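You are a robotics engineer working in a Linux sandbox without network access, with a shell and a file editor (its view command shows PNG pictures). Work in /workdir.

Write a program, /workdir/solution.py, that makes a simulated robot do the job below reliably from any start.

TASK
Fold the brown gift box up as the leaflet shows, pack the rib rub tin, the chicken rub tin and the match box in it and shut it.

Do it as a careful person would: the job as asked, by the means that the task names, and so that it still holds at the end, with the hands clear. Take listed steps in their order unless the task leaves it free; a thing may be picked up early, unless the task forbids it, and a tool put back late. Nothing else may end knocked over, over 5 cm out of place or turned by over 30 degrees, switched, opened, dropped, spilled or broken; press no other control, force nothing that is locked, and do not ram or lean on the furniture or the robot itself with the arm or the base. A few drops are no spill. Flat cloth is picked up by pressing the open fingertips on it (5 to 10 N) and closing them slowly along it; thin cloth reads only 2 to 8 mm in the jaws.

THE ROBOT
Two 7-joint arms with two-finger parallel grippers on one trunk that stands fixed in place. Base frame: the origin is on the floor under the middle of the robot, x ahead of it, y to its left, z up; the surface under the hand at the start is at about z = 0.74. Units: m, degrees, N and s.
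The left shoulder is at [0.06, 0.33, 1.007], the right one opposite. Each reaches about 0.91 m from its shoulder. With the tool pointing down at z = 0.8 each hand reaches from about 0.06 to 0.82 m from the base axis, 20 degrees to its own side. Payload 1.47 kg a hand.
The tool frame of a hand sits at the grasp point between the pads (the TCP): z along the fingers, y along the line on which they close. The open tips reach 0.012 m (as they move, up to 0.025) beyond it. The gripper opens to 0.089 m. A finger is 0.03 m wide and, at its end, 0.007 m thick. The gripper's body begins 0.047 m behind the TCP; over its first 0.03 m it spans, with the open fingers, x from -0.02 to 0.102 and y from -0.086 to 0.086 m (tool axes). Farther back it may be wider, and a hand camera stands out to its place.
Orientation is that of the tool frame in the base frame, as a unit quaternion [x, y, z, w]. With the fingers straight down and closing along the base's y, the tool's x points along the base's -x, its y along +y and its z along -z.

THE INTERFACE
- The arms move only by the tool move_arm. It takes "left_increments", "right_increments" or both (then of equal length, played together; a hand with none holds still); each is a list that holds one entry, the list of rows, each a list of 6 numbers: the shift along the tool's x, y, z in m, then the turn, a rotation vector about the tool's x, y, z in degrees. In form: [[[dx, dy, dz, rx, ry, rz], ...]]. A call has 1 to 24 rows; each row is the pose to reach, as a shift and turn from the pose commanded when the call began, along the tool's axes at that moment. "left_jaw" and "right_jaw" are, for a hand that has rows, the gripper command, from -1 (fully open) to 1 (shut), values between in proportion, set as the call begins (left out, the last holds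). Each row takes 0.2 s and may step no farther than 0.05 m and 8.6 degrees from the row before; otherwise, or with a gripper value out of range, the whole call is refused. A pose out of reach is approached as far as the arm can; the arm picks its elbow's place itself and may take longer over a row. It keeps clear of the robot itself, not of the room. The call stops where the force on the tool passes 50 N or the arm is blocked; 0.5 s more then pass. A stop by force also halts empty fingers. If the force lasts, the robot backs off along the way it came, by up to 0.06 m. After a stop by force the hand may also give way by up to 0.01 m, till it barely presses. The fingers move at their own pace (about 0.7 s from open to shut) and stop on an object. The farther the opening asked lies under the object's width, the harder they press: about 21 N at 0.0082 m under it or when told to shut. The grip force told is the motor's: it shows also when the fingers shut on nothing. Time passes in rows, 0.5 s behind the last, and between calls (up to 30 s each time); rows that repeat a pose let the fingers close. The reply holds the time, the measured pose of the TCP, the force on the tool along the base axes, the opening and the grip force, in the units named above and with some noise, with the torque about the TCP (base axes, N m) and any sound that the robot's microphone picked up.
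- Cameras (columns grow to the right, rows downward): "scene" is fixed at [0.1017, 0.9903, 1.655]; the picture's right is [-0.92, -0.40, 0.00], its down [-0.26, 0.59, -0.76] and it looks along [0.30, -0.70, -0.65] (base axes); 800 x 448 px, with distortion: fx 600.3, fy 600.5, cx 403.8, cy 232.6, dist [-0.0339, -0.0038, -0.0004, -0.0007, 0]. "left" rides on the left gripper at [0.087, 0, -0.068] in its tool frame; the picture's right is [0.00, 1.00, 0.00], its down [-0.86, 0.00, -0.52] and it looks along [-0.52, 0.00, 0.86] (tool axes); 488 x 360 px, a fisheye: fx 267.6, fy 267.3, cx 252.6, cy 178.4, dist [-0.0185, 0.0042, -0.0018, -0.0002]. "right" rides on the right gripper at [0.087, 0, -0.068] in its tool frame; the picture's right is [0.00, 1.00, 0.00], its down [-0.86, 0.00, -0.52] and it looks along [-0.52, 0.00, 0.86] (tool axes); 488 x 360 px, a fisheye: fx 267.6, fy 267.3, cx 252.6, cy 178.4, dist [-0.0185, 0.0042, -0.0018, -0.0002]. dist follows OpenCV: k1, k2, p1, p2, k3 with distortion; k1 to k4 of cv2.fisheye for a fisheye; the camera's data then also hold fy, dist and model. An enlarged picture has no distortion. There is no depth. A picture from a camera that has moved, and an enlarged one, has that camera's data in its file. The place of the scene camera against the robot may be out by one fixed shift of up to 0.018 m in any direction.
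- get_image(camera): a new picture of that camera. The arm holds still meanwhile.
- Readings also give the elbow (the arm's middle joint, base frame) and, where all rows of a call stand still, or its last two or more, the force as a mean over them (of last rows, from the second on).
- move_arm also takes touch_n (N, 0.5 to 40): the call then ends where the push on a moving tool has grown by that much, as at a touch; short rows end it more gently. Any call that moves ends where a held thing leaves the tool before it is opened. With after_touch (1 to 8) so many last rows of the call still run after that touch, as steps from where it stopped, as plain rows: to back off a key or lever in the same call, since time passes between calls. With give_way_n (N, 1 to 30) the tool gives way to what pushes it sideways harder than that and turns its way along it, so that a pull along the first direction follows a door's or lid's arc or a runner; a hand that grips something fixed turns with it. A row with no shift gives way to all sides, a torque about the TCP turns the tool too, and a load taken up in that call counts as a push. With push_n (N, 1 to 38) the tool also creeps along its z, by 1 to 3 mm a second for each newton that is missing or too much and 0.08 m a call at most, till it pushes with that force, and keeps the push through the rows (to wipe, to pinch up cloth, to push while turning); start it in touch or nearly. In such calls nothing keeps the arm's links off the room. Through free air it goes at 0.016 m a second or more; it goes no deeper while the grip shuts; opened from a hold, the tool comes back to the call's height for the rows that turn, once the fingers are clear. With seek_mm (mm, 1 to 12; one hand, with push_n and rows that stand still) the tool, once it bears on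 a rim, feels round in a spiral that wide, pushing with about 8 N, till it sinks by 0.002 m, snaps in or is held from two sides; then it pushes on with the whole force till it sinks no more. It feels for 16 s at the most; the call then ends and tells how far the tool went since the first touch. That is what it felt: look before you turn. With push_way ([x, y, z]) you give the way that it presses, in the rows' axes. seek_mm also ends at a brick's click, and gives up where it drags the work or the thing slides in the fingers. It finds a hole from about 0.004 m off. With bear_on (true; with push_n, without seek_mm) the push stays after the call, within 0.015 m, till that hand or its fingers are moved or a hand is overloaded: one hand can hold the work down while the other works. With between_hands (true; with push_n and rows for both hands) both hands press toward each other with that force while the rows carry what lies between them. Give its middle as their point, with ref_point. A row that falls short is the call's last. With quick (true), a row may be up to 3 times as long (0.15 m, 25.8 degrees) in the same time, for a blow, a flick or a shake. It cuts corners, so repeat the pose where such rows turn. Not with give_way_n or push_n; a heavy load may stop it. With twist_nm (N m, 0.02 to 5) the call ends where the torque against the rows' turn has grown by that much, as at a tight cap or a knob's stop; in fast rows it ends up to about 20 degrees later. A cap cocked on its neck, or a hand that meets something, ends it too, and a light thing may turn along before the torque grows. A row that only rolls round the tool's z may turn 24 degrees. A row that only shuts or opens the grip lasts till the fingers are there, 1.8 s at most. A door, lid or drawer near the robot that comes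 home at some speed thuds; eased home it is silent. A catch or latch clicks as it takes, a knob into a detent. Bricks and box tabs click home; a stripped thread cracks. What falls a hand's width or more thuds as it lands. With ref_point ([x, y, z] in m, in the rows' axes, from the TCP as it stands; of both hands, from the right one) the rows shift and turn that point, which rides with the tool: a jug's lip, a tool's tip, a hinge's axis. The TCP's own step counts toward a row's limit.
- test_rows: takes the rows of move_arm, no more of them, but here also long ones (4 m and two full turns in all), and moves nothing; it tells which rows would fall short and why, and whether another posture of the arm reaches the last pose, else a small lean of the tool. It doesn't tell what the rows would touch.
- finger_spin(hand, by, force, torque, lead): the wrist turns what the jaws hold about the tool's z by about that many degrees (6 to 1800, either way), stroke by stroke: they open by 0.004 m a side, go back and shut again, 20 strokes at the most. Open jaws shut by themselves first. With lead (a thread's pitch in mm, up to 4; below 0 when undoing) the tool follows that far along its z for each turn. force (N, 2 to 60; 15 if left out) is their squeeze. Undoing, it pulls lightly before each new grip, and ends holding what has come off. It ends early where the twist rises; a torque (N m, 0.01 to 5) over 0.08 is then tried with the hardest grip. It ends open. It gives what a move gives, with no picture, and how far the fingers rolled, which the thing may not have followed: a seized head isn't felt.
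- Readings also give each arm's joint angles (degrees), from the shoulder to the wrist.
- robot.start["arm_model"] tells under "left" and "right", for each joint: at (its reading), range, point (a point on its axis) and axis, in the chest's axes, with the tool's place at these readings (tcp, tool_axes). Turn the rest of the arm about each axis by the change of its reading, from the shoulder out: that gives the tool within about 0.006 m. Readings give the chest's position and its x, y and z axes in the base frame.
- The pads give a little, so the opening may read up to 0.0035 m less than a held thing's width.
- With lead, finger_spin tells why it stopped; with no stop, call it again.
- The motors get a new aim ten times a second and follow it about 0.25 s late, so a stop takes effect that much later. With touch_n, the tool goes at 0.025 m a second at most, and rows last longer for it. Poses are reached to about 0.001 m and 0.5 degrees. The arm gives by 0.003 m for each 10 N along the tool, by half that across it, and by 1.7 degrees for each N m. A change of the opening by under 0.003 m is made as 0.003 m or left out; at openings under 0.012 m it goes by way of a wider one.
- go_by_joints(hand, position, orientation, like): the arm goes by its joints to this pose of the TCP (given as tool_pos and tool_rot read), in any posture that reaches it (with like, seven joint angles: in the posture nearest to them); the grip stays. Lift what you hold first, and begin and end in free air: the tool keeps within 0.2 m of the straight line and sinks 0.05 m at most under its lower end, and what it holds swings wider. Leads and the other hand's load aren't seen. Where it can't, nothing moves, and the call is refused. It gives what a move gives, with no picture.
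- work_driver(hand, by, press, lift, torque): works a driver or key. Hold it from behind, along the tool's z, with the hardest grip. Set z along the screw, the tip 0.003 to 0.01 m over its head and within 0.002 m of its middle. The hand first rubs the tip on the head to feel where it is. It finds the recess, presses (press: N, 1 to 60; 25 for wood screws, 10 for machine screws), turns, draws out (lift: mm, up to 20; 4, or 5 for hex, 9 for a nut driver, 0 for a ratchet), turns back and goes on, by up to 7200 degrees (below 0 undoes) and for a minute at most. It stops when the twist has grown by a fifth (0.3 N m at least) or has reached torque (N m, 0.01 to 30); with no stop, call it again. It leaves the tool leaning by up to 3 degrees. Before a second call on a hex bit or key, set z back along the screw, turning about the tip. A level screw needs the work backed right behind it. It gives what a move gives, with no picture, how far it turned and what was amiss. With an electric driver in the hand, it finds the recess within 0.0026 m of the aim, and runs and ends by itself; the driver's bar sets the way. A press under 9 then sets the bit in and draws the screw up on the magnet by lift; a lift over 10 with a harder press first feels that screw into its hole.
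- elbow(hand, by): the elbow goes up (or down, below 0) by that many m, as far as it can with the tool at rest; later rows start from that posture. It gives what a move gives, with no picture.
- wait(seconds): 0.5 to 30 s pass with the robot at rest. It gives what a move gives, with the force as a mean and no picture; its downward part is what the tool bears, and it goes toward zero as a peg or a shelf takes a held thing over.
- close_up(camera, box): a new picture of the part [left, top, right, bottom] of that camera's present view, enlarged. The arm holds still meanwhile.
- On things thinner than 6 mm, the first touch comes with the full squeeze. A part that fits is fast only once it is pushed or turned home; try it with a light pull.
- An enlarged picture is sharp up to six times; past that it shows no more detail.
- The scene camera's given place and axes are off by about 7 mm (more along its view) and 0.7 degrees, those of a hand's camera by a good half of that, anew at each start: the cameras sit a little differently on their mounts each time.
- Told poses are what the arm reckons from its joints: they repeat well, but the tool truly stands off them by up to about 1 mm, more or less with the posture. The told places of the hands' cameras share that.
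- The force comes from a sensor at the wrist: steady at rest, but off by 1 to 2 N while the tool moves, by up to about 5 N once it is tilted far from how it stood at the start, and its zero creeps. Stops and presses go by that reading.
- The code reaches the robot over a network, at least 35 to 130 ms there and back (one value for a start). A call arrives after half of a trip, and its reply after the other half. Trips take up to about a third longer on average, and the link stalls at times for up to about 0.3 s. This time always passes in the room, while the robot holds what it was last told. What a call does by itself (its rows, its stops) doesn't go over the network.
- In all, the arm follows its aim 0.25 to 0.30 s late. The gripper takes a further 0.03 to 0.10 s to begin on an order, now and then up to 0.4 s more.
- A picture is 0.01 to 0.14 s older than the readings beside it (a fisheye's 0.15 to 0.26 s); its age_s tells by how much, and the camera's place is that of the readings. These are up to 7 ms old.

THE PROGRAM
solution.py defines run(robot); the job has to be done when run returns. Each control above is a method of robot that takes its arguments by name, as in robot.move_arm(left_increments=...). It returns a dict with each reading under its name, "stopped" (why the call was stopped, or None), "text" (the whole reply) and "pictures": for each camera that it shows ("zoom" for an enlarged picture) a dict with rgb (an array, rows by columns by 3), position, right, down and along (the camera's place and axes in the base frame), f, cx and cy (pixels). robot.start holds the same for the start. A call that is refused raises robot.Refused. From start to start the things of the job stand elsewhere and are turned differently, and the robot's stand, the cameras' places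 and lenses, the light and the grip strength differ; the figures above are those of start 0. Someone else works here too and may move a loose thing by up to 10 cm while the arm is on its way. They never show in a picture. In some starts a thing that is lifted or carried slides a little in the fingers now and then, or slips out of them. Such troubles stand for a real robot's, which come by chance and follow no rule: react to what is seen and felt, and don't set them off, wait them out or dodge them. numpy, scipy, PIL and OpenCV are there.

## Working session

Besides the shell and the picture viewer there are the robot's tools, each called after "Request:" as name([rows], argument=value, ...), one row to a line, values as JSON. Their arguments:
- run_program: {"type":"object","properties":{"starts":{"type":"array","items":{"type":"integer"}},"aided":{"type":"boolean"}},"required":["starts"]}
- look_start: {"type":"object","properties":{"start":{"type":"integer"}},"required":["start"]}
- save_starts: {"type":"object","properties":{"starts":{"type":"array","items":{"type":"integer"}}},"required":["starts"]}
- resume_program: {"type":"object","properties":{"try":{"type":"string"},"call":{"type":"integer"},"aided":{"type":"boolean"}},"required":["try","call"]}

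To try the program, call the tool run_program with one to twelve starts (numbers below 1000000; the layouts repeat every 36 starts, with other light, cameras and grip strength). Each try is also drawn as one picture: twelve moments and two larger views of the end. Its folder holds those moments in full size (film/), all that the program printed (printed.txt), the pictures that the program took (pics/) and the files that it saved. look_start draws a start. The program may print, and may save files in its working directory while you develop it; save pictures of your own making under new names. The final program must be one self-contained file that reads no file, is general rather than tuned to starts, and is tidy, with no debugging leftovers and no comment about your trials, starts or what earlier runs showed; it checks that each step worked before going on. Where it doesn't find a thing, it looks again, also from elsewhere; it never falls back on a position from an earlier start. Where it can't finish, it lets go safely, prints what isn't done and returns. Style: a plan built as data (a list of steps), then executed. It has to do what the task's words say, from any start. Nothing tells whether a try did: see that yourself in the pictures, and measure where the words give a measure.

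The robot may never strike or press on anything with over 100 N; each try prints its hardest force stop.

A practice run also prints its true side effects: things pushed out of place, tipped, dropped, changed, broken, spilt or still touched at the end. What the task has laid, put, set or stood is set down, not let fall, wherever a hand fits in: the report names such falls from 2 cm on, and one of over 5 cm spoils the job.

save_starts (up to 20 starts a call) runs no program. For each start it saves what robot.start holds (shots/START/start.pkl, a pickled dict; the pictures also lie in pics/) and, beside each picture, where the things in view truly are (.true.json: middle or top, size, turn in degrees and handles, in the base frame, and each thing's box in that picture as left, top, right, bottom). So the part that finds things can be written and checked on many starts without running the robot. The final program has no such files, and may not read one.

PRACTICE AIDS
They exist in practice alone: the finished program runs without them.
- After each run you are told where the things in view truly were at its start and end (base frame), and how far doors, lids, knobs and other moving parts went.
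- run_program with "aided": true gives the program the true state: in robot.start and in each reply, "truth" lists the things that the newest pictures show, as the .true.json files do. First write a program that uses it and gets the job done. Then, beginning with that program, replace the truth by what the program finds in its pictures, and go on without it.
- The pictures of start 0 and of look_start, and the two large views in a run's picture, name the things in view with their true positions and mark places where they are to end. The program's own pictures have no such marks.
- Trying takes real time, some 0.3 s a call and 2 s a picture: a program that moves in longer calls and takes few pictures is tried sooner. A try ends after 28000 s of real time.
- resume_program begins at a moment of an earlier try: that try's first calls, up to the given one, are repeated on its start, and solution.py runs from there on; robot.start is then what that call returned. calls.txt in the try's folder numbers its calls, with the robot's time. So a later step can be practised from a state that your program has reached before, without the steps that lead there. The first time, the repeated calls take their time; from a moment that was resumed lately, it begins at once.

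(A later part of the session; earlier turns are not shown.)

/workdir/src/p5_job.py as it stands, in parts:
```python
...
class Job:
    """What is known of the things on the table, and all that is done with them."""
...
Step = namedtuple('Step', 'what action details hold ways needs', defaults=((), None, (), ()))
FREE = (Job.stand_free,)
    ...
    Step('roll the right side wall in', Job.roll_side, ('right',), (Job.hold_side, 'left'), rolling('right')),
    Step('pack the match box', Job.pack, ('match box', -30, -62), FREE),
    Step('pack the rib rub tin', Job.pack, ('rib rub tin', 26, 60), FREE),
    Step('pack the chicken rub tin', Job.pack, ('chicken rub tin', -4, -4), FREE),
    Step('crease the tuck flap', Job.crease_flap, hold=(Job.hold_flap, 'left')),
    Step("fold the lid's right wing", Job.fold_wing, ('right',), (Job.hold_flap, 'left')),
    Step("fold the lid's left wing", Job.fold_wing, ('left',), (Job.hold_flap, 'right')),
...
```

```bash
cd /workdir && cp -r src /tmp/src_ctx13b && cat src/p1_base.py src/p2_model.py
```

```text
"""Folds the gift box as its leaflet shows, packs the two tins and the match box in it and shuts it.

The work is the list PLAN at the end of this file. Places in the room are in metres in the robot's
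base frame; places on the box are in millimetres in the frame of its floor; angles are in degrees.
"""
from collections import namedtuple
from contextlib import suppress
from itertools import product

import cv2
import numpy as np
from scipy.spatial.transform import Rotation

TABLE = 0.74
UP = np.array([0.0, 0.0, 1.0])
HANDS = ('left', 'right')
SIDE = {'left': -1, 'right': 1}
OTHER = {'left': 'right', 'right': 'left'}
WIDE = 0.0889


class Failed(Exception):
    """A step did not come out as it should."""


def require(condition, otherwise):
    if not condition:
        raise Failed(otherwise)


# ---------------------------------------------------------------- geometry

def sin(angle):
    return np.sin(np.radians(angle))


def cos(angle):
    return np.cos(np.radians(angle))


def wrap(angle, period=360):
    return (angle + period / 2) % period - period / 2


def unit(vector):
    vector = np.asarray(vector, float)
    return vector / np.linalg.norm(vector)


def rot(axis, angle):
    return cv2.Rodrigues(unit(axis) * np.radians(angle))[0]


def pointing(z, x):
    """The tool's axes with the fingers along z and the camera on the side of x."""
    z = unit(z)
    x = unit(x - z * (z @ x))
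    return np.column_stack([x, np.cross(z, x), z])


def down(angle):
    """Fingers straight down, the camera at this bearing from them."""
    return pointing(-UP, np.array([cos(angle), sin(angle), 0]))


def bearing(R):
    """Which way a frame's x axis points, seen from above."""
    return np.degrees(np.arctan2(R[1, 0], R[0, 0]))


def steps(first, last, size):
    return np.linspace(first, last, int(np.ceil(abs(last - first) / size)) + 1)[1:]


def tween(keys, counts):
    """Values that lead from key to key, so many of them for each stretch."""
    keys = np.array(keys, float)
    return [a + (b - a) * i / n for a, b, n in zip(keys, keys[1:], counts) for i in range(1, n + 1)]


class Pose(namedtuple('Pose', 'p R')):
    """Place and axes of a tool."""

    def shifted(self, by):
        return Pose(self.p + np.asarray(by), self.R)

    def back(self, by):
        return self.shifted(-by * self.R[:, 2])

    def toward(self, other, share):
        turn = Rotation.from_matrix(self.R.T @ other.R).as_rotvec()
        return Pose(self.p + (other.p - self.p) * share, self.R @ cv2.Rodrigues(turn * share)[0])

    def gap(self, other):
        turn = Rotation.from_matrix(self.R.T @ other.R).magnitude()
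        return np.linalg.norm(other.p - self.p), np.degrees(turn)

    def near(self, other, distance, angle):
        return np.less(self.gap(other), (distance, angle)).all()


def tip(point, R, opening=0.0, aside=0.0):
    """The pose that puts the fingertips' middle, or a spot aside of it along tool y, at a point."""
    swing = (opening / 2 - 0.009) / 0.055
    beyond = 0.055 * np.sqrt(1 - swing ** 2) - 0.0299
    return Pose(point - R @ np.array([0, aside, beyond]), R)


def on_corner(point, R):
    """The pose in which shut fingers that lean stand on their lowest corner, their middle above a point."""
    return tip(point + UP * (np.abs(R[2]) @ (0.015, 0.006, 0)), R)


def pad(point, R, opening, way, behind=0.0):
    """The pose that puts the pad's end of the finger lying toward `way` at a point."""
    return tip(point, R, opening, np.sign(R[:, 1] @ way) * (opening / 2 + behind))


# ---------------------------------------------------------------- the things

class Plate:
    """A flat part: its outline, sampled densely, its thickness and the crease that it hangs on."""

    def __init__(self, outline, thickness, parent=None, crease=(0, 0), axis=(1, 0)):
        self.outline = np.array(outline, float) / 1000
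        self.thickness = thickness / 1000
        self.parent = parent
        self.crease = np.array([*crease, thickness / 2]) / 1000
        self.axis = np.array([*axis, 0.0])
        points, tangents = [], []
        for a, b in zip(self.outline, np.roll(self.outline, -1, axis=0)):
            count = int(np.linalg.norm(b - a) / 0.007) + 1
            points += [[*(a + (b - a) * (i + 0.5) / count), 0] for i in range(count)]
            tangents += [[*unit(b - a), 0]] * count
        self.points, self.tangents = np.array(points), np.array(tangents)


CARD = 2.8


def gift_box():
    """The blank lying flat: x to the right, y toward the lid, z up, the origin under the floor."""
    def both(half):
        return half + [(-x, y) for x, y in reversed(half)]

    plates = {
        'floor': Plate(both([(108.2, -66.5), (108.2, 66.5)]), CARD),
        'front': Plate(both([(4, -129.5), (8, -132.5), (11, -139.5), (104.8, -139.5), (104.8, -66.5)]),
                       CARD, 'floor', (0, -66.5), (-1, 0)),
        'back': Plate(both([(104.8, 66.5), (104.8, 139.7)]), CARD, 'floor', (0, 66.5)),
        'lid': Plate(both([(97, 139.7), (97, 269)]), CARD, 'back', (0, 139.7)),
        'flap': Plate(both([(92, 269), (92, 315), (89.3, 325.5), (82, 332.8), (72, 335.5)]), CARD, 'lid', (0, 269)),
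    }
    ear = [(104.8, 68.5), (166.8, 68.5), (166.8, 121), (142, 134.3), (104.8, 137.2)]
    sides = {
        'front ear': ('front', [(x, -y) for x, y in ear]),
        'back ear': ('back', ear),
        'outer': ('floor', [(108.2, -67.3), (181.3, -67.3), (181.3, 67.3), (108.2, 67.3)]),
        'top': ('{} outer', [(181.3, -63.7), (188.1, -63.7), (188.1, 63.7), (181.3, 63.7)]),
        'inner': ('{} top', [(188.1, -63.3), (259.2, -60.8), (259.2, -48), (260.7, -46), (260.7, -24), (259.2, -22),
                             (259.2, 22), (260.7, 24), (260.7, 46), (259.2, 48), (259.2, 60.8), (188.1, 63.3)]),
        'wing': ('lid', [(97, 141), (106, 142.5), (119, 148.7), (131, 158), (143, 171), (158, 193),
                         (160.4, 200), (160.4, 238.7), (97, 262.8)]),
    }
    for (side, k), (name, (parent, outline)) in product(SIDE.items(), sides.items()):
        plates[f'{side} {name}'] = Plate([(k * x, y) for x, y in outline], CARD, parent.format(side),
                                         (k * outline[0][0], 0), (0, -k))
    return plates


class Thing:
    """Plates joined by creases: where the first one lies and how far each crease is bent."""

    def __init__(self, plates, c, R, angles=()):
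        self.plates, self.c, self.R, self.angles = plates, np.array(c, float), R, dict(angles)
        self.frames = {}

    @property
    def yaw(self):
        return bearing(self.R)

    def angle(self, name):
        return self.angles.get(name, 0)

    def bent(self, angles=(), **more):
        return Thing(self.plates, self.c, self.R, {**self.angles, **dict(angles), **more})

    def moved(self, by):
        return Thing(self.plates, self.c + by, self.R, self.angles)

    def laid(self, place, yaw):
        """The same thing, level on the table."""
        return Thing(self.plates, [place[0], place[1], TABLE], rot(UP, yaw), self.angles)

    def carried(self, start, end):
        """The same thing after a ride with a tool from one pose to another."""
        turn = end.R @ start.R.T
        return Thing(self.plates, end.p + turn @ (self.c - start.p), turn @ self.R, self.angles)

    def swung(self, point, axis, angle):
        turn, pivot = rot(self.V(*axis), angle), self.P(*point)
        return Thing(self.plates, pivot + turn @ (self.c - pivot), turn @ self.R, self.angles)

    def grounded(self):
        return self.moved(UP * (TABLE - self.rim()[0][:, 2].min()))

    def frame(self, name):
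        if name is None:
            return self.R, self.c
        if name not in self.frames:
            plate = self.plates[name]
            R, c = self.frame(plate.parent)
            turn = rot(plate.axis, self.angle(name))
            self.frames[name] = R @ turn, c + R @ (plate.crease - turn @ plate.crease)
        return self.frames[name]

    def P(self, x, y, z=CARD / 2, on=None):
        """A point of a plate, given in millimetres as on the flat blank, in the room."""
        R, c = self.frame(on)
        return c + R @ np.array([x, y, z]) / 1000

    def V(self, x, y, z, on=None):
        """A direction that rides on a plate, in the room."""
        return self.frame(on)[0] @ np.array([x, y, z], float)

    def rim(self):
        """Points round all plates on their lower and upper faces, and the outline's direction there."""
        parts = []
        for name, plate in self.plates.items():
            R, c = self.frame(name)
            lower = plate.points @ R.T + c
            parts.append([lower, lower + R[:, 2] * plate.thickness, plate.tangents @ R.T])
        return np.concatenate(parts, axis=1)

    def rings(self, rim):
        """Splits values that belong to the rim's points by plate."""
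        return np.split(rim, np.cumsum([len(plate.points) for plate in self.plates.values()])[:-1])

    def pinch(self, on, x, y, inward, camera):
        """The pose that holds a plate by its faces, with the fingertips at (x, y)."""
        return tip(self.P(x, y, on=on), pointing(self.V(*inward, 0, on), self.V(*camera, 0, on)), 0.003)


def block(length, width, height):
    corners = [(length * i / 2, width * j / 2) for i, j in ((-1, -1), (1, -1), (1, 1), (-1, 1))]
    return Thing({'body': Plate(corners, height, axis=(0, 1))}, [0, 0, TABLE], np.eye(3))


BLANK = Thing(gift_box(), [0, 0, TABLE], np.eye(3))
Item = namedtuple('Item', 'colour length width height')
ITEMS = {
    'rib rub tin': Item('red', 94, 54, 16),
    'chicken rub tin': Item('yellow', 94, 54, 16),
    'match box': Item('blue', 110, 46, 16),
}
```

```bash
cd /workdir && cat src/p3_see.py
```

```text
# ---------------------------------------------------------------- seeing

# Colours as logarithms of red and of blue over green, counted from the table's colour.
TONES = {'table': (0, 0), 'card': (0.53, -0.25), 'red': (1.0, -0.05), 'yellow': (0.5, -0.68),
         'blue': (0.02, 0.41), 'grey': (0.38, -0.03), 'green': (0.15, -0.6)}
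CELL = 0.004
GRID = np.stack(np.meshgrid(np.arange(0, 1.2, CELL), np.arange(-0.8, 0.8, CELL), [TABLE], indexing='ij'), -1)[:, :, 0]


class Fit(namedtuple('Fit', 'thing found wrong')):
    """A thing fitted to pictures: how many points of its outline were found, how many lie on bare table."""

    @property
    def score(self):
        return self.found - 3 * self.wrong

    def sound(self, least):
        return self.found >= least and self.wrong < 0.2 * self.found


def sample(image, pixels, how=cv2.INTER_LINEAR):
    return cv2.remap(image, pixels.astype(np.float32), None, how)


def cell_of(points):
    """Points of the room as (column, row) of the table map."""
    return np.round((points - GRID[0, 0])[..., 1::-1] / CELL).astype(np.int32)


def footprint(thing, margin=0.0):
    """The cells of the table map that a thing covers, grown by a margin."""
    cells = np.zeros(GRID.shape[:2], np.uint8)
    for ring in thing.rings(cell_of(thing.rim()[0])):
        cv2.fillPoly(cells, [ring], 1)
    return clearance(cells) <= margin


def clearance(cells):
    """For each cell of the table map, how far the nearest of the given cells is."""
    return cv2.distanceTransform((cells == 0).astype(np.uint8), cv2.DIST_L2, 5) * CELL


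class View:
    """A picture from a hand's fisheye camera."""

    def __init__(self, hand, picture, mount):
        self.hand, self.picture, self.mount = hand, picture, mount
        self.rgb = cv2.GaussianBlur(picture['rgb'].astype(np.float32), (0, 0), 0.6)
        logs = np.log(self.rgb + 4)
        tone = logs[..., ::2] - logs[..., 1:2]
        teal = (np.abs(tone - (-0.38, 0.03)) < 0.18).all(-1) & (self.rgb[..., 1] > 50)
        tone -= np.median(tone[teal], axis=0) if teal.sum() > 2000 else (-0.38, 0.03)
        offs = {name: np.linalg.norm(tone - centre, axis=-1) for name, centre in TONES.items()}
        nearest = np.minimum.reduce(list(offs.values()))
        lit = self.rgb.max(-1) > 30
        self.masks = {name: ((off == nearest) & (off < 0.3) & lit).astype(np.uint8) for name, off in offs.items()}
        self.masks['other'] = 1 - self.masks['table']

    def camera(self):
        """The camera's place and axes, corrected for how it sits on its mount."""
        axes = np.column_stack([self.picture[axis] for axis in ('right', 'down', 'along')])
        return self.picture['position'] + axes @ self.mount[:3], axes @ cv2.Rodrigues(self.mount[3:])[0]

    def project(self, points):
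        eye, axes = self.camera()
        ray = (points - eye) @ axes
        radius = np.hypot(ray[..., 0], ray[..., 1]) + 1e-12
        angle = np.minimum(np.arctan2(radius, ray[..., 2]), 1.6)
        angle = angle * np.polyval([*self.picture['dist'][::-1], 1], angle ** 2)
        focus = np.array([self.picture['f'], self.picture['fy']])
        return ray[..., :2] * (angle / radius)[..., None] * focus + (self.picture['cx'], self.picture['cy'])

    def shows(self, pixels):
        return ((pixels > 4) & (pixels < np.array(self.rgb.shape[1::-1]) - 5)).all(-1)

    def cover(self, thing):
        """The pixels that a thing would cover."""
        cover = np.zeros(self.rgb.shape[:2], np.uint8)
        for face in self.project(thing.rim()[:2]):
            for ring in thing.rings(np.round(face * 16).astype(np.int32)):
                cv2.fillPoly(cover, [ring], 1, shift=4)
        return cover

    def outline(self, thing):
        """Where a thing's outline would lie: which points of its rim, on which face, facing which way."""
        lower, upper, tangents = thing.rim()
        faces, cover = np.array([self.project(lower), self.project(upper)]), self.cover(thing)
        along = self.project(lower + tangents * 1e-3) - faces[0]
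        normals = along[:, ::-1] * (1, -1) / (np.linalg.norm(along, axis=1, keepdims=True) + 1e-9)
        index, normals = np.tile(np.arange(len(lower)), 2), np.vstack([normals, -normals])
        face = (((faces[1] - faces[0])[index] * normals).sum(1) > 0).astype(int)
        pixels = faces[face, index]
        probes = pixels[:, None] + normals[:, None] * np.array([-3, 2.5, 4])[:, None]
        keep = (sample(cover, probes, cv2.INTER_NEAREST) == (1, 0, 0)).all(1) & self.shows(pixels)
        return face[keep], index[keep], pixels[keep], normals[keep]

    def bare(self, thing):
        """For the points of a thing's outline, whether the table shows inside."""
        _, _, pixels, normals = self.outline(thing)
        column, row = np.round(pixels - 3 * normals).astype(int).T
        return self.masks['table'][row, column] > 0

    def borders(self, pixels, normals, reach, inner):
        """How far along each normal the nearest change from `inner` to table lies (nan for none)."""
        if not len(pixels):
            return np.zeros(0)
        run = np.arange(-reach - 3, reach + 3.1, 0.5)
        line = pixels[:, None] + normals[:, None] * run[:, None]
        rgb = sample(self.rgb, line)
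        inside, middle, outside = rgb[:, :-12], rgb[:, 6:-6], rgb[:, 12:]
        level = ((middle - (inside + outside) / 2) * (inside - outside)).sum(-1)
        fits = (sample(self.masks[inner], line[:, :-12], cv2.INTER_NEAREST)
                & sample(self.masks['table'], line[:, 12:], cv2.INTER_NEAREST)
                & self.shows(line[:, 6:-6]) & (np.linalg.norm(inside - outside, axis=-1) > 20))
        crossing = (fits[:, :-1] & fits[:, 1:]).astype(bool) & (level[:, :-1] >= 0) & (level[:, 1:] < 0)
        at = run[6:-7] + 0.5 * level[:, :-1] / np.maximum(level[:, :-1] - level[:, 1:], 1e-6)
        at = np.where(crossing, at, np.inf)
        nearest = at[np.arange(len(at)), np.abs(at).argmin(1)]
        return np.where(np.isfinite(nearest), nearest, np.nan)


def fit(views, guess, inner, bends=(), slack=(0.02, 10), reaches=(24, 16, 10, 6, 4, 3, 3), calibrate=False):
    """Moves and bends a thing until its outline lies on the borders with the table in the views.

    `slack` says how far it may have shifted and turned, `bends` how far each crease may be off.
    With `calibrate` the cameras' places on their mounts are adjusted too.
    """
    bends = dict(bends)
    mounts = list({view.hand: view.mount for view in views}.values()) if calibrate else []
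    spread = np.array([slack[0], slack[0], slack[1], 0.5, *bends.values(), *([0.004] * 3 + [0.008] * 3) * len(mounts)])

    def state(x):
        x = x * spread
        for mount, values in zip(mounts, x[4 + len(bends):].reshape(-1, 6)):
            mount[:] = values
        angles = {name: guess.angle(name) + by for name, by in zip(bends, x[4:])}
        return Thing(guess.plates, guess.c + [x[0], x[1], 0], rot(UP, x[2]) @ guess.R, {**guess.angles, **angles})

    def across(x, outlines):
        rim = state(x).rim()
        return np.concatenate([(view.project(rim[face, index]) * normals).sum(1) + x[3] * spread[3]
                               for view, (face, index, _, normals) in zip(views, outlines)])

    x = np.zeros(len(spread))
    for reach in reaches:
        thing = state(x)
        outlines = [view.outline(thing) for view in views]
        errors = np.concatenate([view.borders(*outline[2:], reach, inner) for view, outline in zip(views, outlines)])
        seen = np.isfinite(errors)
        errors, now = errors[seen] - x[3] * spread[3], across(x, outlines)
        slopes = np.column_stack([(across(x + step, outlines) - now)[seen] for step in np.eye(len(x)) * 0.01]) / 0.01
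        change = np.zeros(len(x))
        for _ in range(4):
            weights = (1 + ((errors - slopes @ change) / (reach / 3)) ** 2) ** -2 / max(1, reach / 4) ** 2
            normal = slopes.T @ (slopes * weights[:, None]) + np.eye(len(x))
            change = np.linalg.solve(normal, slopes.T @ (errors * weights) - x)
        x = x + change
    thing = state(x)
    found = int((np.abs(errors - slopes @ change) < 1.5).sum())
    wrong = sum(view.bare(thing).sum() for view in views)
    return Fit(thing, found, int(wrong))


def table_map(views, colour, height=0.0):
    """For each cell of the table, in what share of the views that see it plainly it has this colour."""
    votes, voters = np.zeros(GRID.shape[:2]), np.zeros(GRID.shape[:2])
    for view in views:
        pixels = view.project(GRID + UP * height)
        plain = sum(mask for name, mask in view.masks.items() if name not in ('grey', 'other'))
        nearness = np.linalg.norm(GRID - view.camera()[0], axis=-1) ** -3
        votes += sample(view.masks[colour], pixels, cv2.INTER_NEAREST) * nearness
        voters += sample(plain, pixels, cv2.INTER_NEAREST) * nearness
    return votes / np.maximum(voters, 1e-6)


def find_edge(views):
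    """The x of the table's near edge."""
    table = cv2.medianBlur((table_map(views, 'table') > 0.5).astype(np.uint8), 5)[:, np.abs(GRID[0, :, 1]) < 0.55]
    require(table.any(0).mean() > 0.3, 'the table is not in view')
    edge = np.percentile(table.argmax(0)[table.any(0)], 30) * CELL
    found = []
    for view in views:
        if view.camera()[0][0] > edge + 0.05:
            line = np.array([(edge, y, TABLE) for y in np.arange(-0.4, 0.4, 0.005)])
            pixels = view.project(line)
            inward = (view.project(line + (0.001, 0, 0)) - pixels) / 0.001
            scale = np.linalg.norm(inward, axis=1)
            found += list(edge + view.borders(pixels, inward / scale[:, None], 8, 'other') / scale)
    require(np.isfinite(found).sum() > 20, "the table's edge is not in view")
    return float(np.nanmedian(found))


def find_blank(views, edge):
    """Searches the whole table for the flat blank."""
    score = (table_map(views, 'card') - table_map(views, 'table')) * (GRID[..., 0] > edge)
    score = cv2.resize(score.astype(np.float32), None, fx=0.5, fy=0.5, interpolation=cv2.INTER_AREA)
    middle = GRID[GRID.shape[0] // 2, GRID.shape[1] // 2]
    best = []
    for yaw in range(0, 360, 5):
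        flat = BLANK.laid(middle, yaw)
        pattern = (2.0 * footprint(flat) - footprint(flat, 0.03))[::2, ::2]
        match = cv2.filter2D(score, -1, pattern.astype(np.float32), borderType=cv2.BORDER_CONSTANT)
        row, column = np.unravel_index(match.argmax(), match.shape)
        best.append((match.max(), yaw, GRID[2 * row, 2 * column]))
    _, yaw, place = max(best, key=lambda entry: entry[0])
    return BLANK.laid(place, yaw)


def best_of(fits):
    return max(fits, key=lambda result: result.score, default=None)


def find_box(views, guess, ways, edge):
    """Finds the box near where it is thought to be, or else farther off; gives None if it is not in view.

    `ways` are other ways in which it may be folded.
    """
    def settle(start):
        bends = [name for name in ('front', 'back', 'lid', 'flap') if start.angle(name if name == 'front' else 'back')]
        return fit(views, start, 'card', dict.fromkeys(bends, 4))

    def settle_any(start):
        expected, *others = (settle(start.bent(way)) for way in ({}, *ways))
        return best_of([expected] + [other for other in others if other.score > expected.score + 6])

    best = settle_any(guess)
    if not best.sound(60):
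        if guess.angle('back'):
            starts = [guess.moved((x, y, 0)) for x, y in product(np.arange(-0.1, 0.11, 0.05), repeat=2)]
        else:
            starts = [find_blank(views, edge).bent(guess.angles)]
        rough = best_of(fit(views, start, 'card', slack=(0.03, 15), reaches=(24, 20, 12, 8, 4)) for start in starts)
        best = settle_any(rough.thing)
    return best.thing if best.sound(60) else None


def left_behind(views, before, after, edge):
    """Whether card rather than table shows where the box was before a fold and is not after it."""
    table = block(470, 1100, 1).laid((edge + 0.245, 0), 0)
    card = bare = 0
    for view in views:
        freed = view.cover(before) & view.cover(table) & ~cv2.dilate(view.cover(after), np.ones((3, 3)))
        card, bare = card + (view.masks['card'] & freed).sum(), bare + (view.masks['table'] & freed).sum()
    return card > bare + 10


def patches(cells):
    """The rectangles round the patches of a map: middle as (row, column), area, and turn of the long side."""
    cells = cv2.morphologyEx(cells.astype(np.uint8), cv2.MORPH_CLOSE, np.ones((5, 5)))
    for contour in cv2.findContours(cells, cv2.RETR_EXTERNAL, cv2.CHAIN_APPROX_NONE)[0]:
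        (column, row), (across, along), angle = cv2.minAreaRect(contour)
        yield np.array([row, column]), cv2.contourArea(cv2.convexHull(contour)), 90 * (across > along) - angle


def fit_item(views, guess):
    return fit(views, guess, 'other', slack=(0.01, 10), reaches=(12, 8, 5, 3, 3))


def find_item(views, name, region):
    """Looks for an item within a region of the table map; gives None if it is not there."""
    item = ITEMS[name]
    size = item.length * item.width * 1e-6 / CELL ** 2
    cells = (table_map(views, item.colour, item.height / 1000) > 0.4) & region
    best = best_of(fit_item(views, block(*item[1:]).laid(GRID[0, 0, :2] + middle * CELL, yaw + turn))
                   for middle, area, yaw in patches(cells) if 0.3 < area / size < 2 for turn in (0, 90))
    return best.thing if best and best.sound(15) else None


def find_packed(views, name, box):
    """The place on the box's floor where an item's colour shows; None if it is not in the box."""
    item = ITEMS[name]
    floor = np.stack(np.meshgrid(np.arange(-104, 105, 2), np.arange(-66, 67, 2), [CARD + item.height],
                                 indexing='ij'), -1)[:, :, 0]
    seen = []
    for view in views:
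        cells = sample(view.masks[item.colour], view.project(box.c + floor @ box.R.T / 1000), cv2.INTER_NEAREST)
        seen += patches(cv2.morphologyEx(cells, cv2.MORPH_OPEN, np.ones((3, 3))))
    middle, area, _ = max(seen, key=lambda patch: patch[1], default=(None, 0, None))
    return floor[0, 0, :2] + 2 * middle if 4 * area > 0.4 * item.length * item.width else None
```

```bash
cd /workdir && python3 - <<'EOF'
p='src/p5_job.py'; s=open(p).read()
old='''    Step('pack the match box', Job.pack, ('match box', -30, -62), FREE),
    Step('pack the rib rub tin', Job.pack, ('rib rub tin', 26, 60), FREE),
    Step('pack the chicken rub tin', Job.pack, ('chicken rub tin', -4, -4), FREE),
'''
new='''    Step('pack the rib rub tin', Job.pack, ('rib rub tin', 26, 60), FREE),
    Step('pack the chicken rub tin', Job.pack, ('chicken rub tin', -26, -60), FREE),
    Step('pack the match box', Job.pack, ('match box', 0, 0), FREE),
'''
assert old in s
open(p,'w').write(s.replace(old,new))
EOF
python3 dev/build.py
```

```text
1586 lines
```

Request:
run_program(starts=[180,181,182,183,184,185,186,187,188,189,190,191], aided=true)

```text
start 180: the program ran to its end; ended at 587 s after 359 calls; force stops 0; side effects: none; picture: runs/071_start180/film.png
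truly, at the start (base frame, m): brown gift box middle [0.483, -0.002, 0.741], turned -140.0 degrees; rib rub tin middle [0.418, -0.337, 0.748], turned 33.0 degrees; brown gift box inside top [0.486, -0.005, 0.743], turned -140.0 degrees; chicken rub tin middle [0.598, -0.381, 0.748], turned 115.0 degrees; match box middle [0.425, 0.39, 0.748], turned -25.0 degrees; brown gift box front wall middle [0.417, 0.077, 0.741], turned to 0.0 degrees (shut 90.0, open 0.0); brown gift box left front ear middle [0.522, 0.163, 0.741], turned to -0.0 degrees (shut 90.0, open 0.0); brown gift box right back ear middle [0.444, -0.166, 0.741], turned to 0.0 degrees (shut 90.0, open 0.0); brown gift box right lid wing middle [0.518, -0.239, 0.741], turned to 0.0 degrees (shut 90.0, open 0.0); brown gift box right wall top middle [0.341, -0.12, 0.741], turned to 0.0 degrees (shut 90.0, open 0.0); brown gift box right inner wall middle [0.311, -0.145, 0.741], turned to 0.0 degrees (shut 90.0, open 0.0); brown gift box right outer wall middle [0.372, -0.094, 0.741], turned to 0.0 degrees (shut 90.0, open 0.0); brown gift box left outer wall middle [0.595, 0.091, 0.741], turned to 0.0 degrees (shut 90.0, open 0.0); brown gift box left wall top middle [0.625, 0.116, 0.741], turned to 0.0 degrees (shut 90.0, open 0.0); brown gift box right front ear middle [0.314, -0.01, 0.741], turned to -0.0 degrees (shut 90.0, open 0.0); brown gift box back wall middle [0.549, -0.081, 0.741], turned to -0.0 degrees (shut 90.0, open 0.0)
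truly, at the end (base frame, m): brown gift box right wall top middle [0.478, -0.106, 0.815], turned to 85.6 degrees (shut 90.0, open 0.0); brown gift box left wall top middle [0.477, 0.105, 0.815], turned to 87.1 degrees (shut 90.0, open 0.0); brown gift box right outer wall middle [0.478, -0.109, 0.778], turned to 89.6 degrees (shut 90.0, open 0.0); brown gift box right lid wing middle [0.478, -0.098, 0.786], turned to 89.2 degrees (shut 90.0, open 0.0); brown gift box left outer wall middle [0.477, 0.108, 0.778], turned to 89.6 degrees (shut 90.0, open 0.0); brown gift box left lid wing middle [0.478, 0.097, 0.786], turned to 89.2 degrees (shut 90.0, open 0.0); brown gift box right inner wall middle [0.478, -0.102, 0.779], turned to 93.8 degrees (shut 90.0, open 0.0); brown gift box left inner wall middle [0.477, 0.101, 0.779], turned to 92.3 degrees (shut 90.0, open 0.0); brown gift box front wall middle [0.411, -0.001, 0.778], turned to 89.3 degrees (shut 90.0, open 0.0); brown gift box lid middle [0.478, -0.001, 0.813], turned to 90.0 degrees (shut 90.0, open 0.0)
truly, parts that move: brown gift box front wall turns from 90 (shut) to 0 (open) degrees: 0 at the start, 0 to 91 on the way, 89.3 at the end; brown gift box left front ear turns from 90 (shut) to 0 (open) degrees: -0 at the start, -1 to 172 on the way, 89.6 at the end; brown gift box right back ear turns from 90 (shut) to 0 (open) degrees: 0 at the start, -0.9 to 170.2 on the way, 89.6 at the end; brown gift box right lid wing turns from 90 (shut) to 0 (open) degrees: 0 at the start, 0 to 169.6 on the way, 89.2 at the end; brown gift box right wall top turns from 90 (shut) to 0 (open) degrees: 0 at the start, 0 to 99.6 on the way, 85.6 at the end; brown gift box right inner wall turns from 90 (shut)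 to 0 (open) degrees: 0 at the start, 0 to 109.1 on the way, 93.8 at the end; brown gift box right outer wall turns from 90 (shut) to 0 (open) degrees: 0 at the start, 0 to 90.3 on the way, 89.6 at the end; brown gift box left outer wall turns from 90 (shut) to 0 (open) degrees: 0 at the start, 0 to 90.3 on the way, 89.6 at the end
Could not pack the rib rub tin: the right hand lost its hold.
end 586.9

start 181: the program ran to its end; ended at 591 s after 345 calls; force stops 0; side effects: none; picture: runs/071_start181/film.png
truly, at the start (base frame, m): brown gift box middle [0.435, 0.002, 0.741], turned -80.0 degrees; rib rub tin middle [0.33, -0.274, 0.748], turned -91.0 degrees; brown gift box inside top [0.439, 0.003, 0.743], turned -80.0 degrees; chicken rub tin middle [0.622, -0.392, 0.748], turned 39.0 degrees; match box middle [0.426, 0.383, 0.748], turned -29.0 degrees; brown gift box right inner wall middle [0.473, -0.219, 0.741], turned to 0.0 degrees (shut 90.0, open 0.0); brown gift box right wall top middle [0.466, -0.18, 0.741], turned to 0.0 degrees (shut 90.0, open 0.0); brown gift box right outer wall middle [0.459, -0.141, 0.741], turned to -0.0 degrees (shut 90.0, open 0.0); brown gift box right back ear middle [0.558, -0.114, 0.741], turned to 0.0 degrees (shut 90.0, open 0.0); brown gift box left outer wall middle [0.411, 0.145, 0.741], turned to 0.0 degrees (shut 90.0, open 0.0); brown gift box left front ear middle [0.312, 0.118, 0.741], turned to -0.0 degrees (shut 90.0, open 0.0); brown gift box left wall top middle [0.404, 0.185, 0.741], turned to 0.0 degrees (shut 90.0, open 0.0); brown gift box front wall middle [0.334, -0.015, 0.741], turned to 0.0 degrees (shut 90.0, open 0.0); brown gift box right front ear middle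 [0.358, -0.148, 0.741], turned to -0.0 degrees (shut 90.0, open 0.0); brown gift box left inner wall middle [0.397, 0.223, 0.741], turned to 0.0 degrees (shut 90.0, open 0.0); brown gift box left back ear middle [0.513, 0.153, 0.741], turned to 0.0 degrees (shut 90.0, open 0.0)
truly, at the end (base frame, m): brown gift box left wall top middle [0.476, 0.106, 0.815], turned to 87.9 degrees (shut 90.0, open 0.0); brown gift box right wall top middle [0.476, -0.104, 0.815], turned to 86.8 degrees (shut 90.0, open 0.0); brown gift box left outer wall middle [0.476, 0.11, 0.778], turned to 89.6 degrees (shut 90.0, open 0.0); brown gift box left lid wing middle [0.476, 0.098, 0.786], turned to 89.2 degrees (shut 90.0, open 0.0); brown gift box right outer wall middle [0.476, -0.107, 0.778], turned to 89.6 degrees (shut 90.0, open 0.0); brown gift box right lid wing middle [0.476, -0.096, 0.786], turned to 89.2 degrees (shut 90.0, open 0.0); brown gift box left inner wall middle [0.476, 0.102, 0.779], turned to 91.5 degrees (shut 90.0, open 0.0); brown gift box right inner wall middle [0.476, -0.1, 0.779], turned to 92.6 degrees (shut 90.0, open 0.0); brown gift box front wall middle [0.409, 0.001, 0.778], turned to 89.3 degrees (shut 90.0, open 0.0); brown gift box lid middle [0.476, 0.001, 0.813], turned to 90.0 degrees (shut 90.0, open 0.0); brown gift box back wall middle [0.542, 0.001, 0.778], turned to 91.0 degrees (shut 90.0, open 0.0)
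truly, parts that move: brown gift box right inner wall turns from 90 (shut) to 0 (open) degrees: 0 at the start, 0 to 109.2 on the way, 92.6 at the end; brown gift box right wall top turns from 90 (shut) to 0 (open) degrees: 0 at the start, 0 to 99.8 on the way, 86.8 at the end; brown gift box right outer wall turns from 90 (shut) to 0 (open) degrees: -0 at the start, -0 to 90.3 on the way, 89.6 at the end; brown gift box right back ear turns from 90 (shut) to 0 (open) degrees: 0 at the start, -1.1 to 170.4 on the way, 89.6 at the end; brown gift box left outer wall turns from 90 (shut) to 0 (open) degrees: 0 at the start, 0 to 90.3 on the way, 89.6 at the end; brown gift box left front ear turns from 90 (shut) to 0 (open) degrees: -0 at the start, -1 to 172 on the way, 89.6 at the end; brown gift box left wall top turns from 90 (shut) to 0 (open) degrees: 0 at the start, 0 to 99.5 on the way, 87.9 at the end; brown gift box front wall turns from 90 (shut) to 0 (open) degrees: 0 at the start, 0 to 91.2 on the way, 89.3 at the end
Could not raise the front wall: the robot refused a move (it found no way there; nothing moved).
end 590.9

start 182: the program ran to its end; ended at 644 s after 381 calls; force stops 0; side effects: none; picture: runs/071_start182/film.png
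truly, at the start (base frame, m): brown gift box middle [0.535, -0.001, 0.741], turned -152.0 degrees; rib rub tin middle [0.447, -0.421, 0.748], turned 140.0 degrees; brown gift box inside top [0.537, -0.004, 0.743], turned -152.0 degrees; chicken rub tin middle [0.661, -0.411, 0.748], turned 159.0 degrees; match box middle [0.428, 0.262, 0.748], turned 93.0 degrees; brown gift box front wall middle [0.488, 0.09, 0.741], turned to 0.0 degrees (shut 90.0, open 0.0); brown gift box right front ear middle [0.369, 0.027, 0.741], turned to -0.0 degrees (shut 90.0, open 0.0); brown gift box right outer wall middle [0.407, -0.068, 0.741], turned to 0.0 degrees (shut 90.0, open 0.0); brown gift box left front ear middle [0.608, 0.152, 0.741], turned to -0.0 degrees (shut 90.0, open 0.0); brown gift box right back ear middle [0.463, -0.153, 0.741], turned to 0.0 degrees (shut 90.0, open 0.0); brown gift box right lid wing middle [0.521, -0.24, 0.741], turned to 0.0 degrees (shut 90.0, open 0.0); brown gift box right wall top middle [0.372, -0.087, 0.741], turned to 0.0 degrees (shut 90.0, open 0.0); brown gift box right inner wall middle [0.337, -0.105, 0.741], turned to 0.0 degrees (shut 90.0, open 0.0); brown gift box left outer wall middle [0.664, 0.067, 0.741], turned to 0.0 degrees (shut 90.0, open 0.0); brown gift box back wall middle [0.583, -0.092, 0.741], turned to -0.0 degrees (shut 90.0, open 0.0); brown gift box left wall top middle [0.699, 0.086, 0.741], turned to 0.0 degrees (shut 90.0, open 0.0)
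truly, at the end (base frame, m): brown gift box right wall top middle [0.478, -0.107, 0.815], turned to 88.0 degrees (shut 90.0, open 0.0); brown gift box left wall top middle [0.477, 0.104, 0.815], turned to 86.9 degrees (shut 90.0, open 0.0); brown gift box right outer wall middle [0.478, -0.11, 0.778], turned to 89.6 degrees (shut 90.0, open 0.0); brown gift box right lid wing middle [0.478, -0.099, 0.786], turned to 89.2 degrees (shut 90.0, open 0.0); brown gift box left outer wall middle [0.477, 0.107, 0.778], turned to 89.6 degrees (shut 90.0, open 0.0); brown gift box left lid wing middle [0.477, 0.096, 0.786], turned to 89.2 degrees (shut 90.0, open 0.0); brown gift box right inner wall middle [0.478, -0.103, 0.779], turned to 91.5 degrees (shut 90.0, open 0.0); brown gift box left inner wall middle [0.477, 0.1, 0.779], turned to 92.5 degrees (shut 90.0, open 0.0); brown gift box front wall middle [0.411, -0.002, 0.778], turned to 89.3 degrees (shut 90.0, open 0.0); brown gift box lid middle [0.478, -0.002, 0.813], turned to 90.2 degrees (shut 90.0, open 0.0); brown gift box back wall middle [0.543, -0.001, 0.778], turned to 91.0 degrees (shut 90.0, open 0.0)
truly, parts that move: brown gift box front wall turns from 90 (shut) to 0 (open) degrees: 0 at the start, 0 to 91.5 on the way, 89.3 at the end; brown gift box right front ear turns from 90 (shut) to 0 (open) degrees: -0 at the start, -1 to 172 on the way, 89.6 at the end; brown gift box right outer wall turns from 90 (shut) to 0 (open) degrees: 0 at the start, 0 to 90.3 on the way, 89.6 at the end; brown gift box left front ear turns from 90 (shut) to 0 (open) degrees: -0 at the start, -1 to 172 on the way, 89.6 at the end; brown gift box right back ear turns from 90 (shut) to 0 (open) degrees: 0 at the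 start, -1 to 170.7 on the way, 89.6 at the end; brown gift box right lid wing turns from 90 (shut) to 0 (open) degrees: 0 at the start, 0 to 167.7 on the way, 89.2 at the end; brown gift box right wall top turns from 90 (shut) to 0 (open) degrees: 0 at the start, 0 to 99.9 on the way, 88 at the end; brown gift box right inner wall turns from 90 (shut) to 0 (open) degrees: 0 at the start, 0 to 109.2 on the way, 91.5 at the end
Could not bring the blank to the table's edge: the left hand lost its hold.
end 644.1

start 183: the program ran to its end; ended at 524 s after 316 calls; force stops 0; side effects: none; picture: runs/071_start183/film.png
truly, at the start (base frame, m): brown gift box middle [0.422, -0.059, 0.741], turned -87.0 degrees; rib rub tin middle [0.383, -0.409, 0.748], turned -69.0 degrees; brown gift box inside top [0.426, -0.059, 0.743], turned -87.0 degrees; chicken rub tin middle [0.543, -0.552, 0.748], turned 22.0 degrees; match box middle [0.578, 0.212, 0.748], turned -114.0 degrees; brown gift box back wall middle [0.525, -0.054, 0.741], turned to -0.0 degrees (shut 90.0, open 0.0); brown gift box right inner wall middle [0.434, -0.283, 0.741], turned to 0.0 degrees (shut 90.0, open 0.0); brown gift box left back ear middle [0.517, 0.081, 0.741], turned to 0.0 degrees (shut 90.0, open 0.0); brown gift box left outer wall middle [0.415, 0.086, 0.741], turned to 0.0 degrees (shut 90.0, open 0.0); brown gift box right wall top middle [0.432, -0.244, 0.741], turned to 0.0 degrees (shut 90.0, open 0.0); brown gift box left wall top middle [0.413, 0.126, 0.741], turned to 0.0 degrees (shut 90.0, open 0.0); brown gift box right outer wall middle [0.43, -0.204, 0.741], turned to -0.0 degrees (shut 90.0, open 0.0); brown gift box front wall middle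 [0.32, -0.064, 0.741], turned to 0.0 degrees (shut 90.0, open 0.0); brown gift box left front ear middle [0.314, 0.071, 0.741], turned to -0.0 degrees (shut 90.0, open 0.0); brown gift box lid middle [0.627, -0.048, 0.741], turned to -0.0 degrees (shut 90.0, open 0.0); brown gift box left inner wall middle [0.411, 0.165, 0.741], turned to 0.0 degrees (shut 90.0, open 0.0)
truly, at the end (base frame, m): brown gift box left wall top middle [0.474, 0.106, 0.815], turned to 87.0 degrees (shut 90.0, open 0.0); brown gift box right wall top middle [0.474, -0.105, 0.815], turned to 88.5 degrees (shut 90.0, open 0.0); brown gift box left outer wall middle [0.474, 0.109, 0.778], turned to 89.6 degrees (shut 90.0, open 0.0); brown gift box left lid wing middle [0.474, 0.098, 0.785], turned to 89.2 degrees (shut 90.0, open 0.0); brown gift box right outer wall middle [0.474, -0.108, 0.778], turned to 89.6 degrees (shut 90.0, open 0.0); brown gift box right lid wing middle [0.474, -0.097, 0.785], turned to 89.5 degrees (shut 90.0, open 0.0); brown gift box left inner wall middle [0.474, 0.102, 0.779], turned to 92.4 degrees (shut 90.0, open 0.0); brown gift box right inner wall middle [0.474, -0.101, 0.779], turned to 90.9 degrees (shut 90.0, open 0.0); brown gift box front wall middle [0.407, 0.001, 0.778], turned to 89.3 degrees (shut 90.0, open 0.0); brown gift box lid middle [0.474, 0.001, 0.813], turned to 90.3 degrees (shut 90.0, open 0.0); brown gift box back wall middle [0.54, 0.001, 0.778], turned to 91.0 degrees (shut 90.0, open 0.0)
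truly, parts that move: brown gift box back wall turns from 90 (shut) to 0 (open) degrees: -0 at the start, -0 to 91.1 on the way, 91 at the end; brown gift box right inner wall turns from 90 (shut) to 0 (open) degrees: 0 at the start, 0 to 108.9 on the way, 90.9 at the end; brown gift box left back ear turns from 90 (shut) to 0 (open) degrees: 0 at the start, -6.8 to 163.4 on the way, 89.6 at the end; brown gift box left outer wall turns from 90 (shut) to 0 (open) degrees: 0 at the start, 0 to 90.3 on the way, 89.6 at the end; brown gift box right wall top turns from 90 (shut) to 0 (open) degrees: 0 at the start, 0 to 99.7 on the way, 88.5 at the end; brown gift box left wall top turns from 90 (shut) to 0 (open) degrees: 0 at the start, 0 to 99.6 on the way, 87 at the end; brown gift box right outer wall turns from 90 (shut) to 0 (open) degrees: -0 at the start, -0.1 to 90.3 on the way, 89.6 at the end; brown gift box front wall turns from 90 (shut) to 0 (open) degrees: 0 at the start, 0 to 91.2 on the way, 89.3 at the end
end 523.7

start 184: the program ran to its end; ended at 596 s after 358 calls; force stops 0; side effects: none; picture: runs/071_start184/film.png
truly, at the start (base frame, m): brown gift box middle [0.516, 0.046, 0.741], turned -55.0 degrees; rib rub tin middle [0.584, -0.22, 0.748], turned -42.0 degrees; brown gift box inside top [0.52, 0.049, 0.743], turned -55.0 degrees; chicken rub tin middle [0.396, -0.325, 0.748], turned 138.0 degrees; match box middle [0.628, 0.412, 0.748], turned -75.0 degrees; brown gift box right front ear middle [0.512, -0.123, 0.741], turned to -0.0 degrees (shut 90.0, open 0.0); brown gift box left wall top middle [0.409, 0.197, 0.741], turned to 0.0 degrees (shut 90.0, open 0.0); brown gift box left outer wall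 middle [0.432, 0.165, 0.741], turned to 0.0 degrees (shut 90.0, open 0.0); brown gift box left inner wall middle [0.387, 0.229, 0.741], turned to 0.0 degrees (shut 90.0, open 0.0); brown gift box left back ear middle [0.521, 0.215, 0.741], turned to 0.0 degrees (shut 90.0, open 0.0); brown gift box left front ear middle [0.355, 0.098, 0.741], turned to -0.0 degrees (shut 90.0, open 0.0); brown gift box front wall middle [0.433, -0.013, 0.741], turned to 0.0 degrees (shut 90.0, open 0.0); brown gift box right outer wall middle [0.6, -0.072, 0.741], turned to -0.0 degrees (shut 90.0, open 0.0); brown gift box right wall top middle [0.623, -0.104, 0.741], turned to 0.0 degrees (shut 90.0, open 0.0); brown gift box back wall middle [0.6, 0.106, 0.741], turned to -0.0 degrees (shut 90.0, open 0.0); brown gift box right inner wall middle [0.646, -0.136, 0.741], turned to 0.0 degrees (shut 90.0, open 0.0)
truly, at the end (base frame, m): brown gift box left wall top middle [0.479, 0.105, 0.815], turned to 87.5 degrees (shut 90.0, open 0.0); brown gift box right wall top middle [0.482, -0.106, 0.815], turned to 87.3 degrees (shut 90.0, open 0.0); brown gift box left outer wall middle [0.479, 0.108, 0.778], turned to 89.6 degrees (shut 90.0, open 0.0); brown gift box right outer wall middle [0.482, -0.109, 0.778], turned to 89.6 degrees (shut 90.0, open 0.0); brown gift box right lid wing middle [0.481, -0.098, 0.786], turned to 89.2 degrees (shut 90.0, open 0.0); brown gift box left lid wing middle [0.479, 0.097, 0.786], turned to 89.2 degrees (shut 90.0, open 0.0); brown gift box right inner wall middle [0.481, -0.102, 0.779], turned to 92.1 degrees (shut 90.0, open 0.0); brown gift box left inner wall middle [0.479, 0.101, 0.779], turned to 91.9 degrees (shut 90.0, open 0.0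); brown gift box front wall middle [0.413, -0.001, 0.778], turned to 89.3 degrees (shut 90.0, open 0.0); brown gift box tuck flap middle [0.416, -0.001, 0.779], turned to 89.7 degrees (shut 90.0, open 0.0); brown gift box lid middle [0.481, -0.001, 0.813], turned to 90.0 degrees (shut 90.0, open 0.0); brown gift box back wall middle [0.546, 0.0, 0.778], turned to 91.0 degrees (shut 90.0, open 0.0)
truly, parts that move: brown gift box right front ear turns from 90 (shut) to 0 (open) degrees: -0 at the start, -1 to 172 on the way, 89.6 at the end; brown gift box left wall top turns from 90 (shut) to 0 (open) degrees: 0 at the start, 0 to 99.3 on the way, 87.5 at the end; brown gift box left outer wall turns from 90 (shut) to 0 (open) degrees: 0 at the start, 0 to 90.3 on the way, 89.6 at the end; brown gift box left inner wall turns from 90 (shut) to 0 (open) degrees: 0 at the start, 0 to 109.2 on the way, 91.9 at the end; brown gift box left back ear turns from 90 (shut) to 0 (open) degrees: 0 at the start, -4.8 to 164.1 on the way, 89.6 at the end; brown gift box left front ear turns from 90 (shut) to 0 (open) degrees: -0 at the start, -1 to 172 on the way, 89.6 at the end; brown gift box front wall turns from 90 (shut) to 0 (open) degrees: 0 at the start, 0 to 91 on the way, 89.3 at the end; brown gift box right outer wall turns from 90 (shut) to 0 (open) degrees: -0 at the start, -0.3 to 90.3 on the way, 89.6 at the end
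end 595.5

start 185: the program ran to its end; ended at 558 s after 334 calls; force stops 0; side effects: none; picture: runs/071_start185/film.png
truly, at the start (base frame, m): brown gift box middle [0.528, 0.037, 0.741], turned -82.0 degrees; rib rub tin middle [0.526, -0.37, 0.748], turned -146.0 degrees; brown gift box inside top [0.532, 0.038, 0.743], turned -82.0 degrees; chicken rub tin middle [0.729, -0.28, 0.748], turned 25.0 degrees; match box middle [0.596, 0.402, 0.748], turned 142.0 degrees; brown gift box left outer wall middle [0.508, 0.181, 0.741], turned to 0.0 degrees (shut 90.0, open 0.0); brown gift box left front ear middle [0.409, 0.157, 0.741], turned to -0.0 degrees (shut 90.0, open 0.0); brown gift box left wall top middle [0.502, 0.22, 0.741], turned to 0.0 degrees (shut 90.0, open 0.0); brown gift box left inner wall middle [0.497, 0.259, 0.741], turned to 0.0 degrees (shut 90.0, open 0.0); brown gift box left back ear middle [0.61, 0.185, 0.741], turned to 0.0 degrees (shut 90.0, open 0.0); brown gift box front wall middle [0.426, 0.023, 0.741], turned to 0.0 degrees (shut 90.0, open 0.0); brown gift box right front ear middle [0.446, -0.111, 0.741], turned to -0.0 degrees (shut 90.0, open 0.0); brown gift box back wall middle [0.63, 0.052, 0.741], turned to -0.0 degrees (shut 90.0, open 0.0); brown gift box right inner wall middle [0.56, -0.185, 0.741], turned to 0.0 degrees (shut 90.0, open 0.0); brown gift box right wall top middle [0.554, -0.146, 0.741], turned to 0.0 degrees (shut 90.0, open 0.0); brown gift box right outer wall middle [0.549, -0.106, 0.741], turned to 0.0 degrees (shut 90.0, open 0.0)
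truly, at the end (base frame, m): brown gift box left wall top middle [0.474, 0.105, 0.815], turned to 87.7 degrees (shut 90.0, open 0.0); brown gift box right wall top middle [0.476, -0.105, 0.815], turned to 86.9 degrees (shut 90.0, open 0.0); brown gift box left outer wall middle [0.474, 0.109, 0.778], turned to 89.6 degrees (shut 90.0, open 0.0); brown gift box right outer wall middle [0.476, -0.108, 0.778], turned to 89.6 degrees (shut 90.0, open 0.0); brown gift box left lid wing middle [0.474, 0.097, 0.786], turned to 89.2 degrees (shut 90.0, open 0.0); brown gift box right lid wing middle [0.476, -0.097, 0.786], turned to 89.2 degrees (shut 90.0, open 0.0); brown gift box left inner wall middle [0.474, 0.101, 0.779], turned to 91.7 degrees (shut 90.0, open 0.0); brown gift box right inner wall middle [0.476, -0.101, 0.779], turned to 92.6 degrees (shut 90.0, open 0.0); brown gift box front wall middle [0.408, 0.0, 0.778], turned to 89.3 degrees (shut 90.0, open 0.0); brown gift box lid middle [0.475, 0.0, 0.813], turned to 90.2 degrees (shut 90.0, open 0.0)
truly, parts that move: brown gift box left outer wall turns from 90 (shut) to 0 (open) degrees: 0 at the start, 0 to 90.3 on the way, 89.6 at the end; brown gift box left front ear turns from 90 (shut) to 0 (open) degrees: -0 at the start, -1 to 172 on the way, 89.6 at the end; brown gift box left wall top turns from 90 (shut) to 0 (open) degrees: 0 at the start, 0 to 99.6 on the way, 87.7 at the end; brown gift box left inner wall turns from 90 (shut) to 0 (open) degrees: 0 at the start, 0 to 109.1 on the way, 91.7 at the end; brown gift box left back ear turns from 90 (shut) to 0 (open) degrees: 0 at the start, -5.8 to 163.4 on the way, 89.6 at the end; brown gift box front wall turns from 90 (shut) to 0 (open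) degrees: 0 at the start, 0 to 91.1 on the way, 89.3 at the end; brown gift box right front ear turns from 90 (shut) to 0 (open) degrees: -0 at the start, -1 to 172 on the way, 89.6 at the end; brown gift box back wall turns from 90 (shut) to 0 (open) degrees: -0 at the start, -0 to 91.1 on the way, 91 at the end
end 557.9

start 186: the program ran to its end; ended at 611 s after 357 calls; force stops 0; side effects: none; picture: runs/071_start186/film.png
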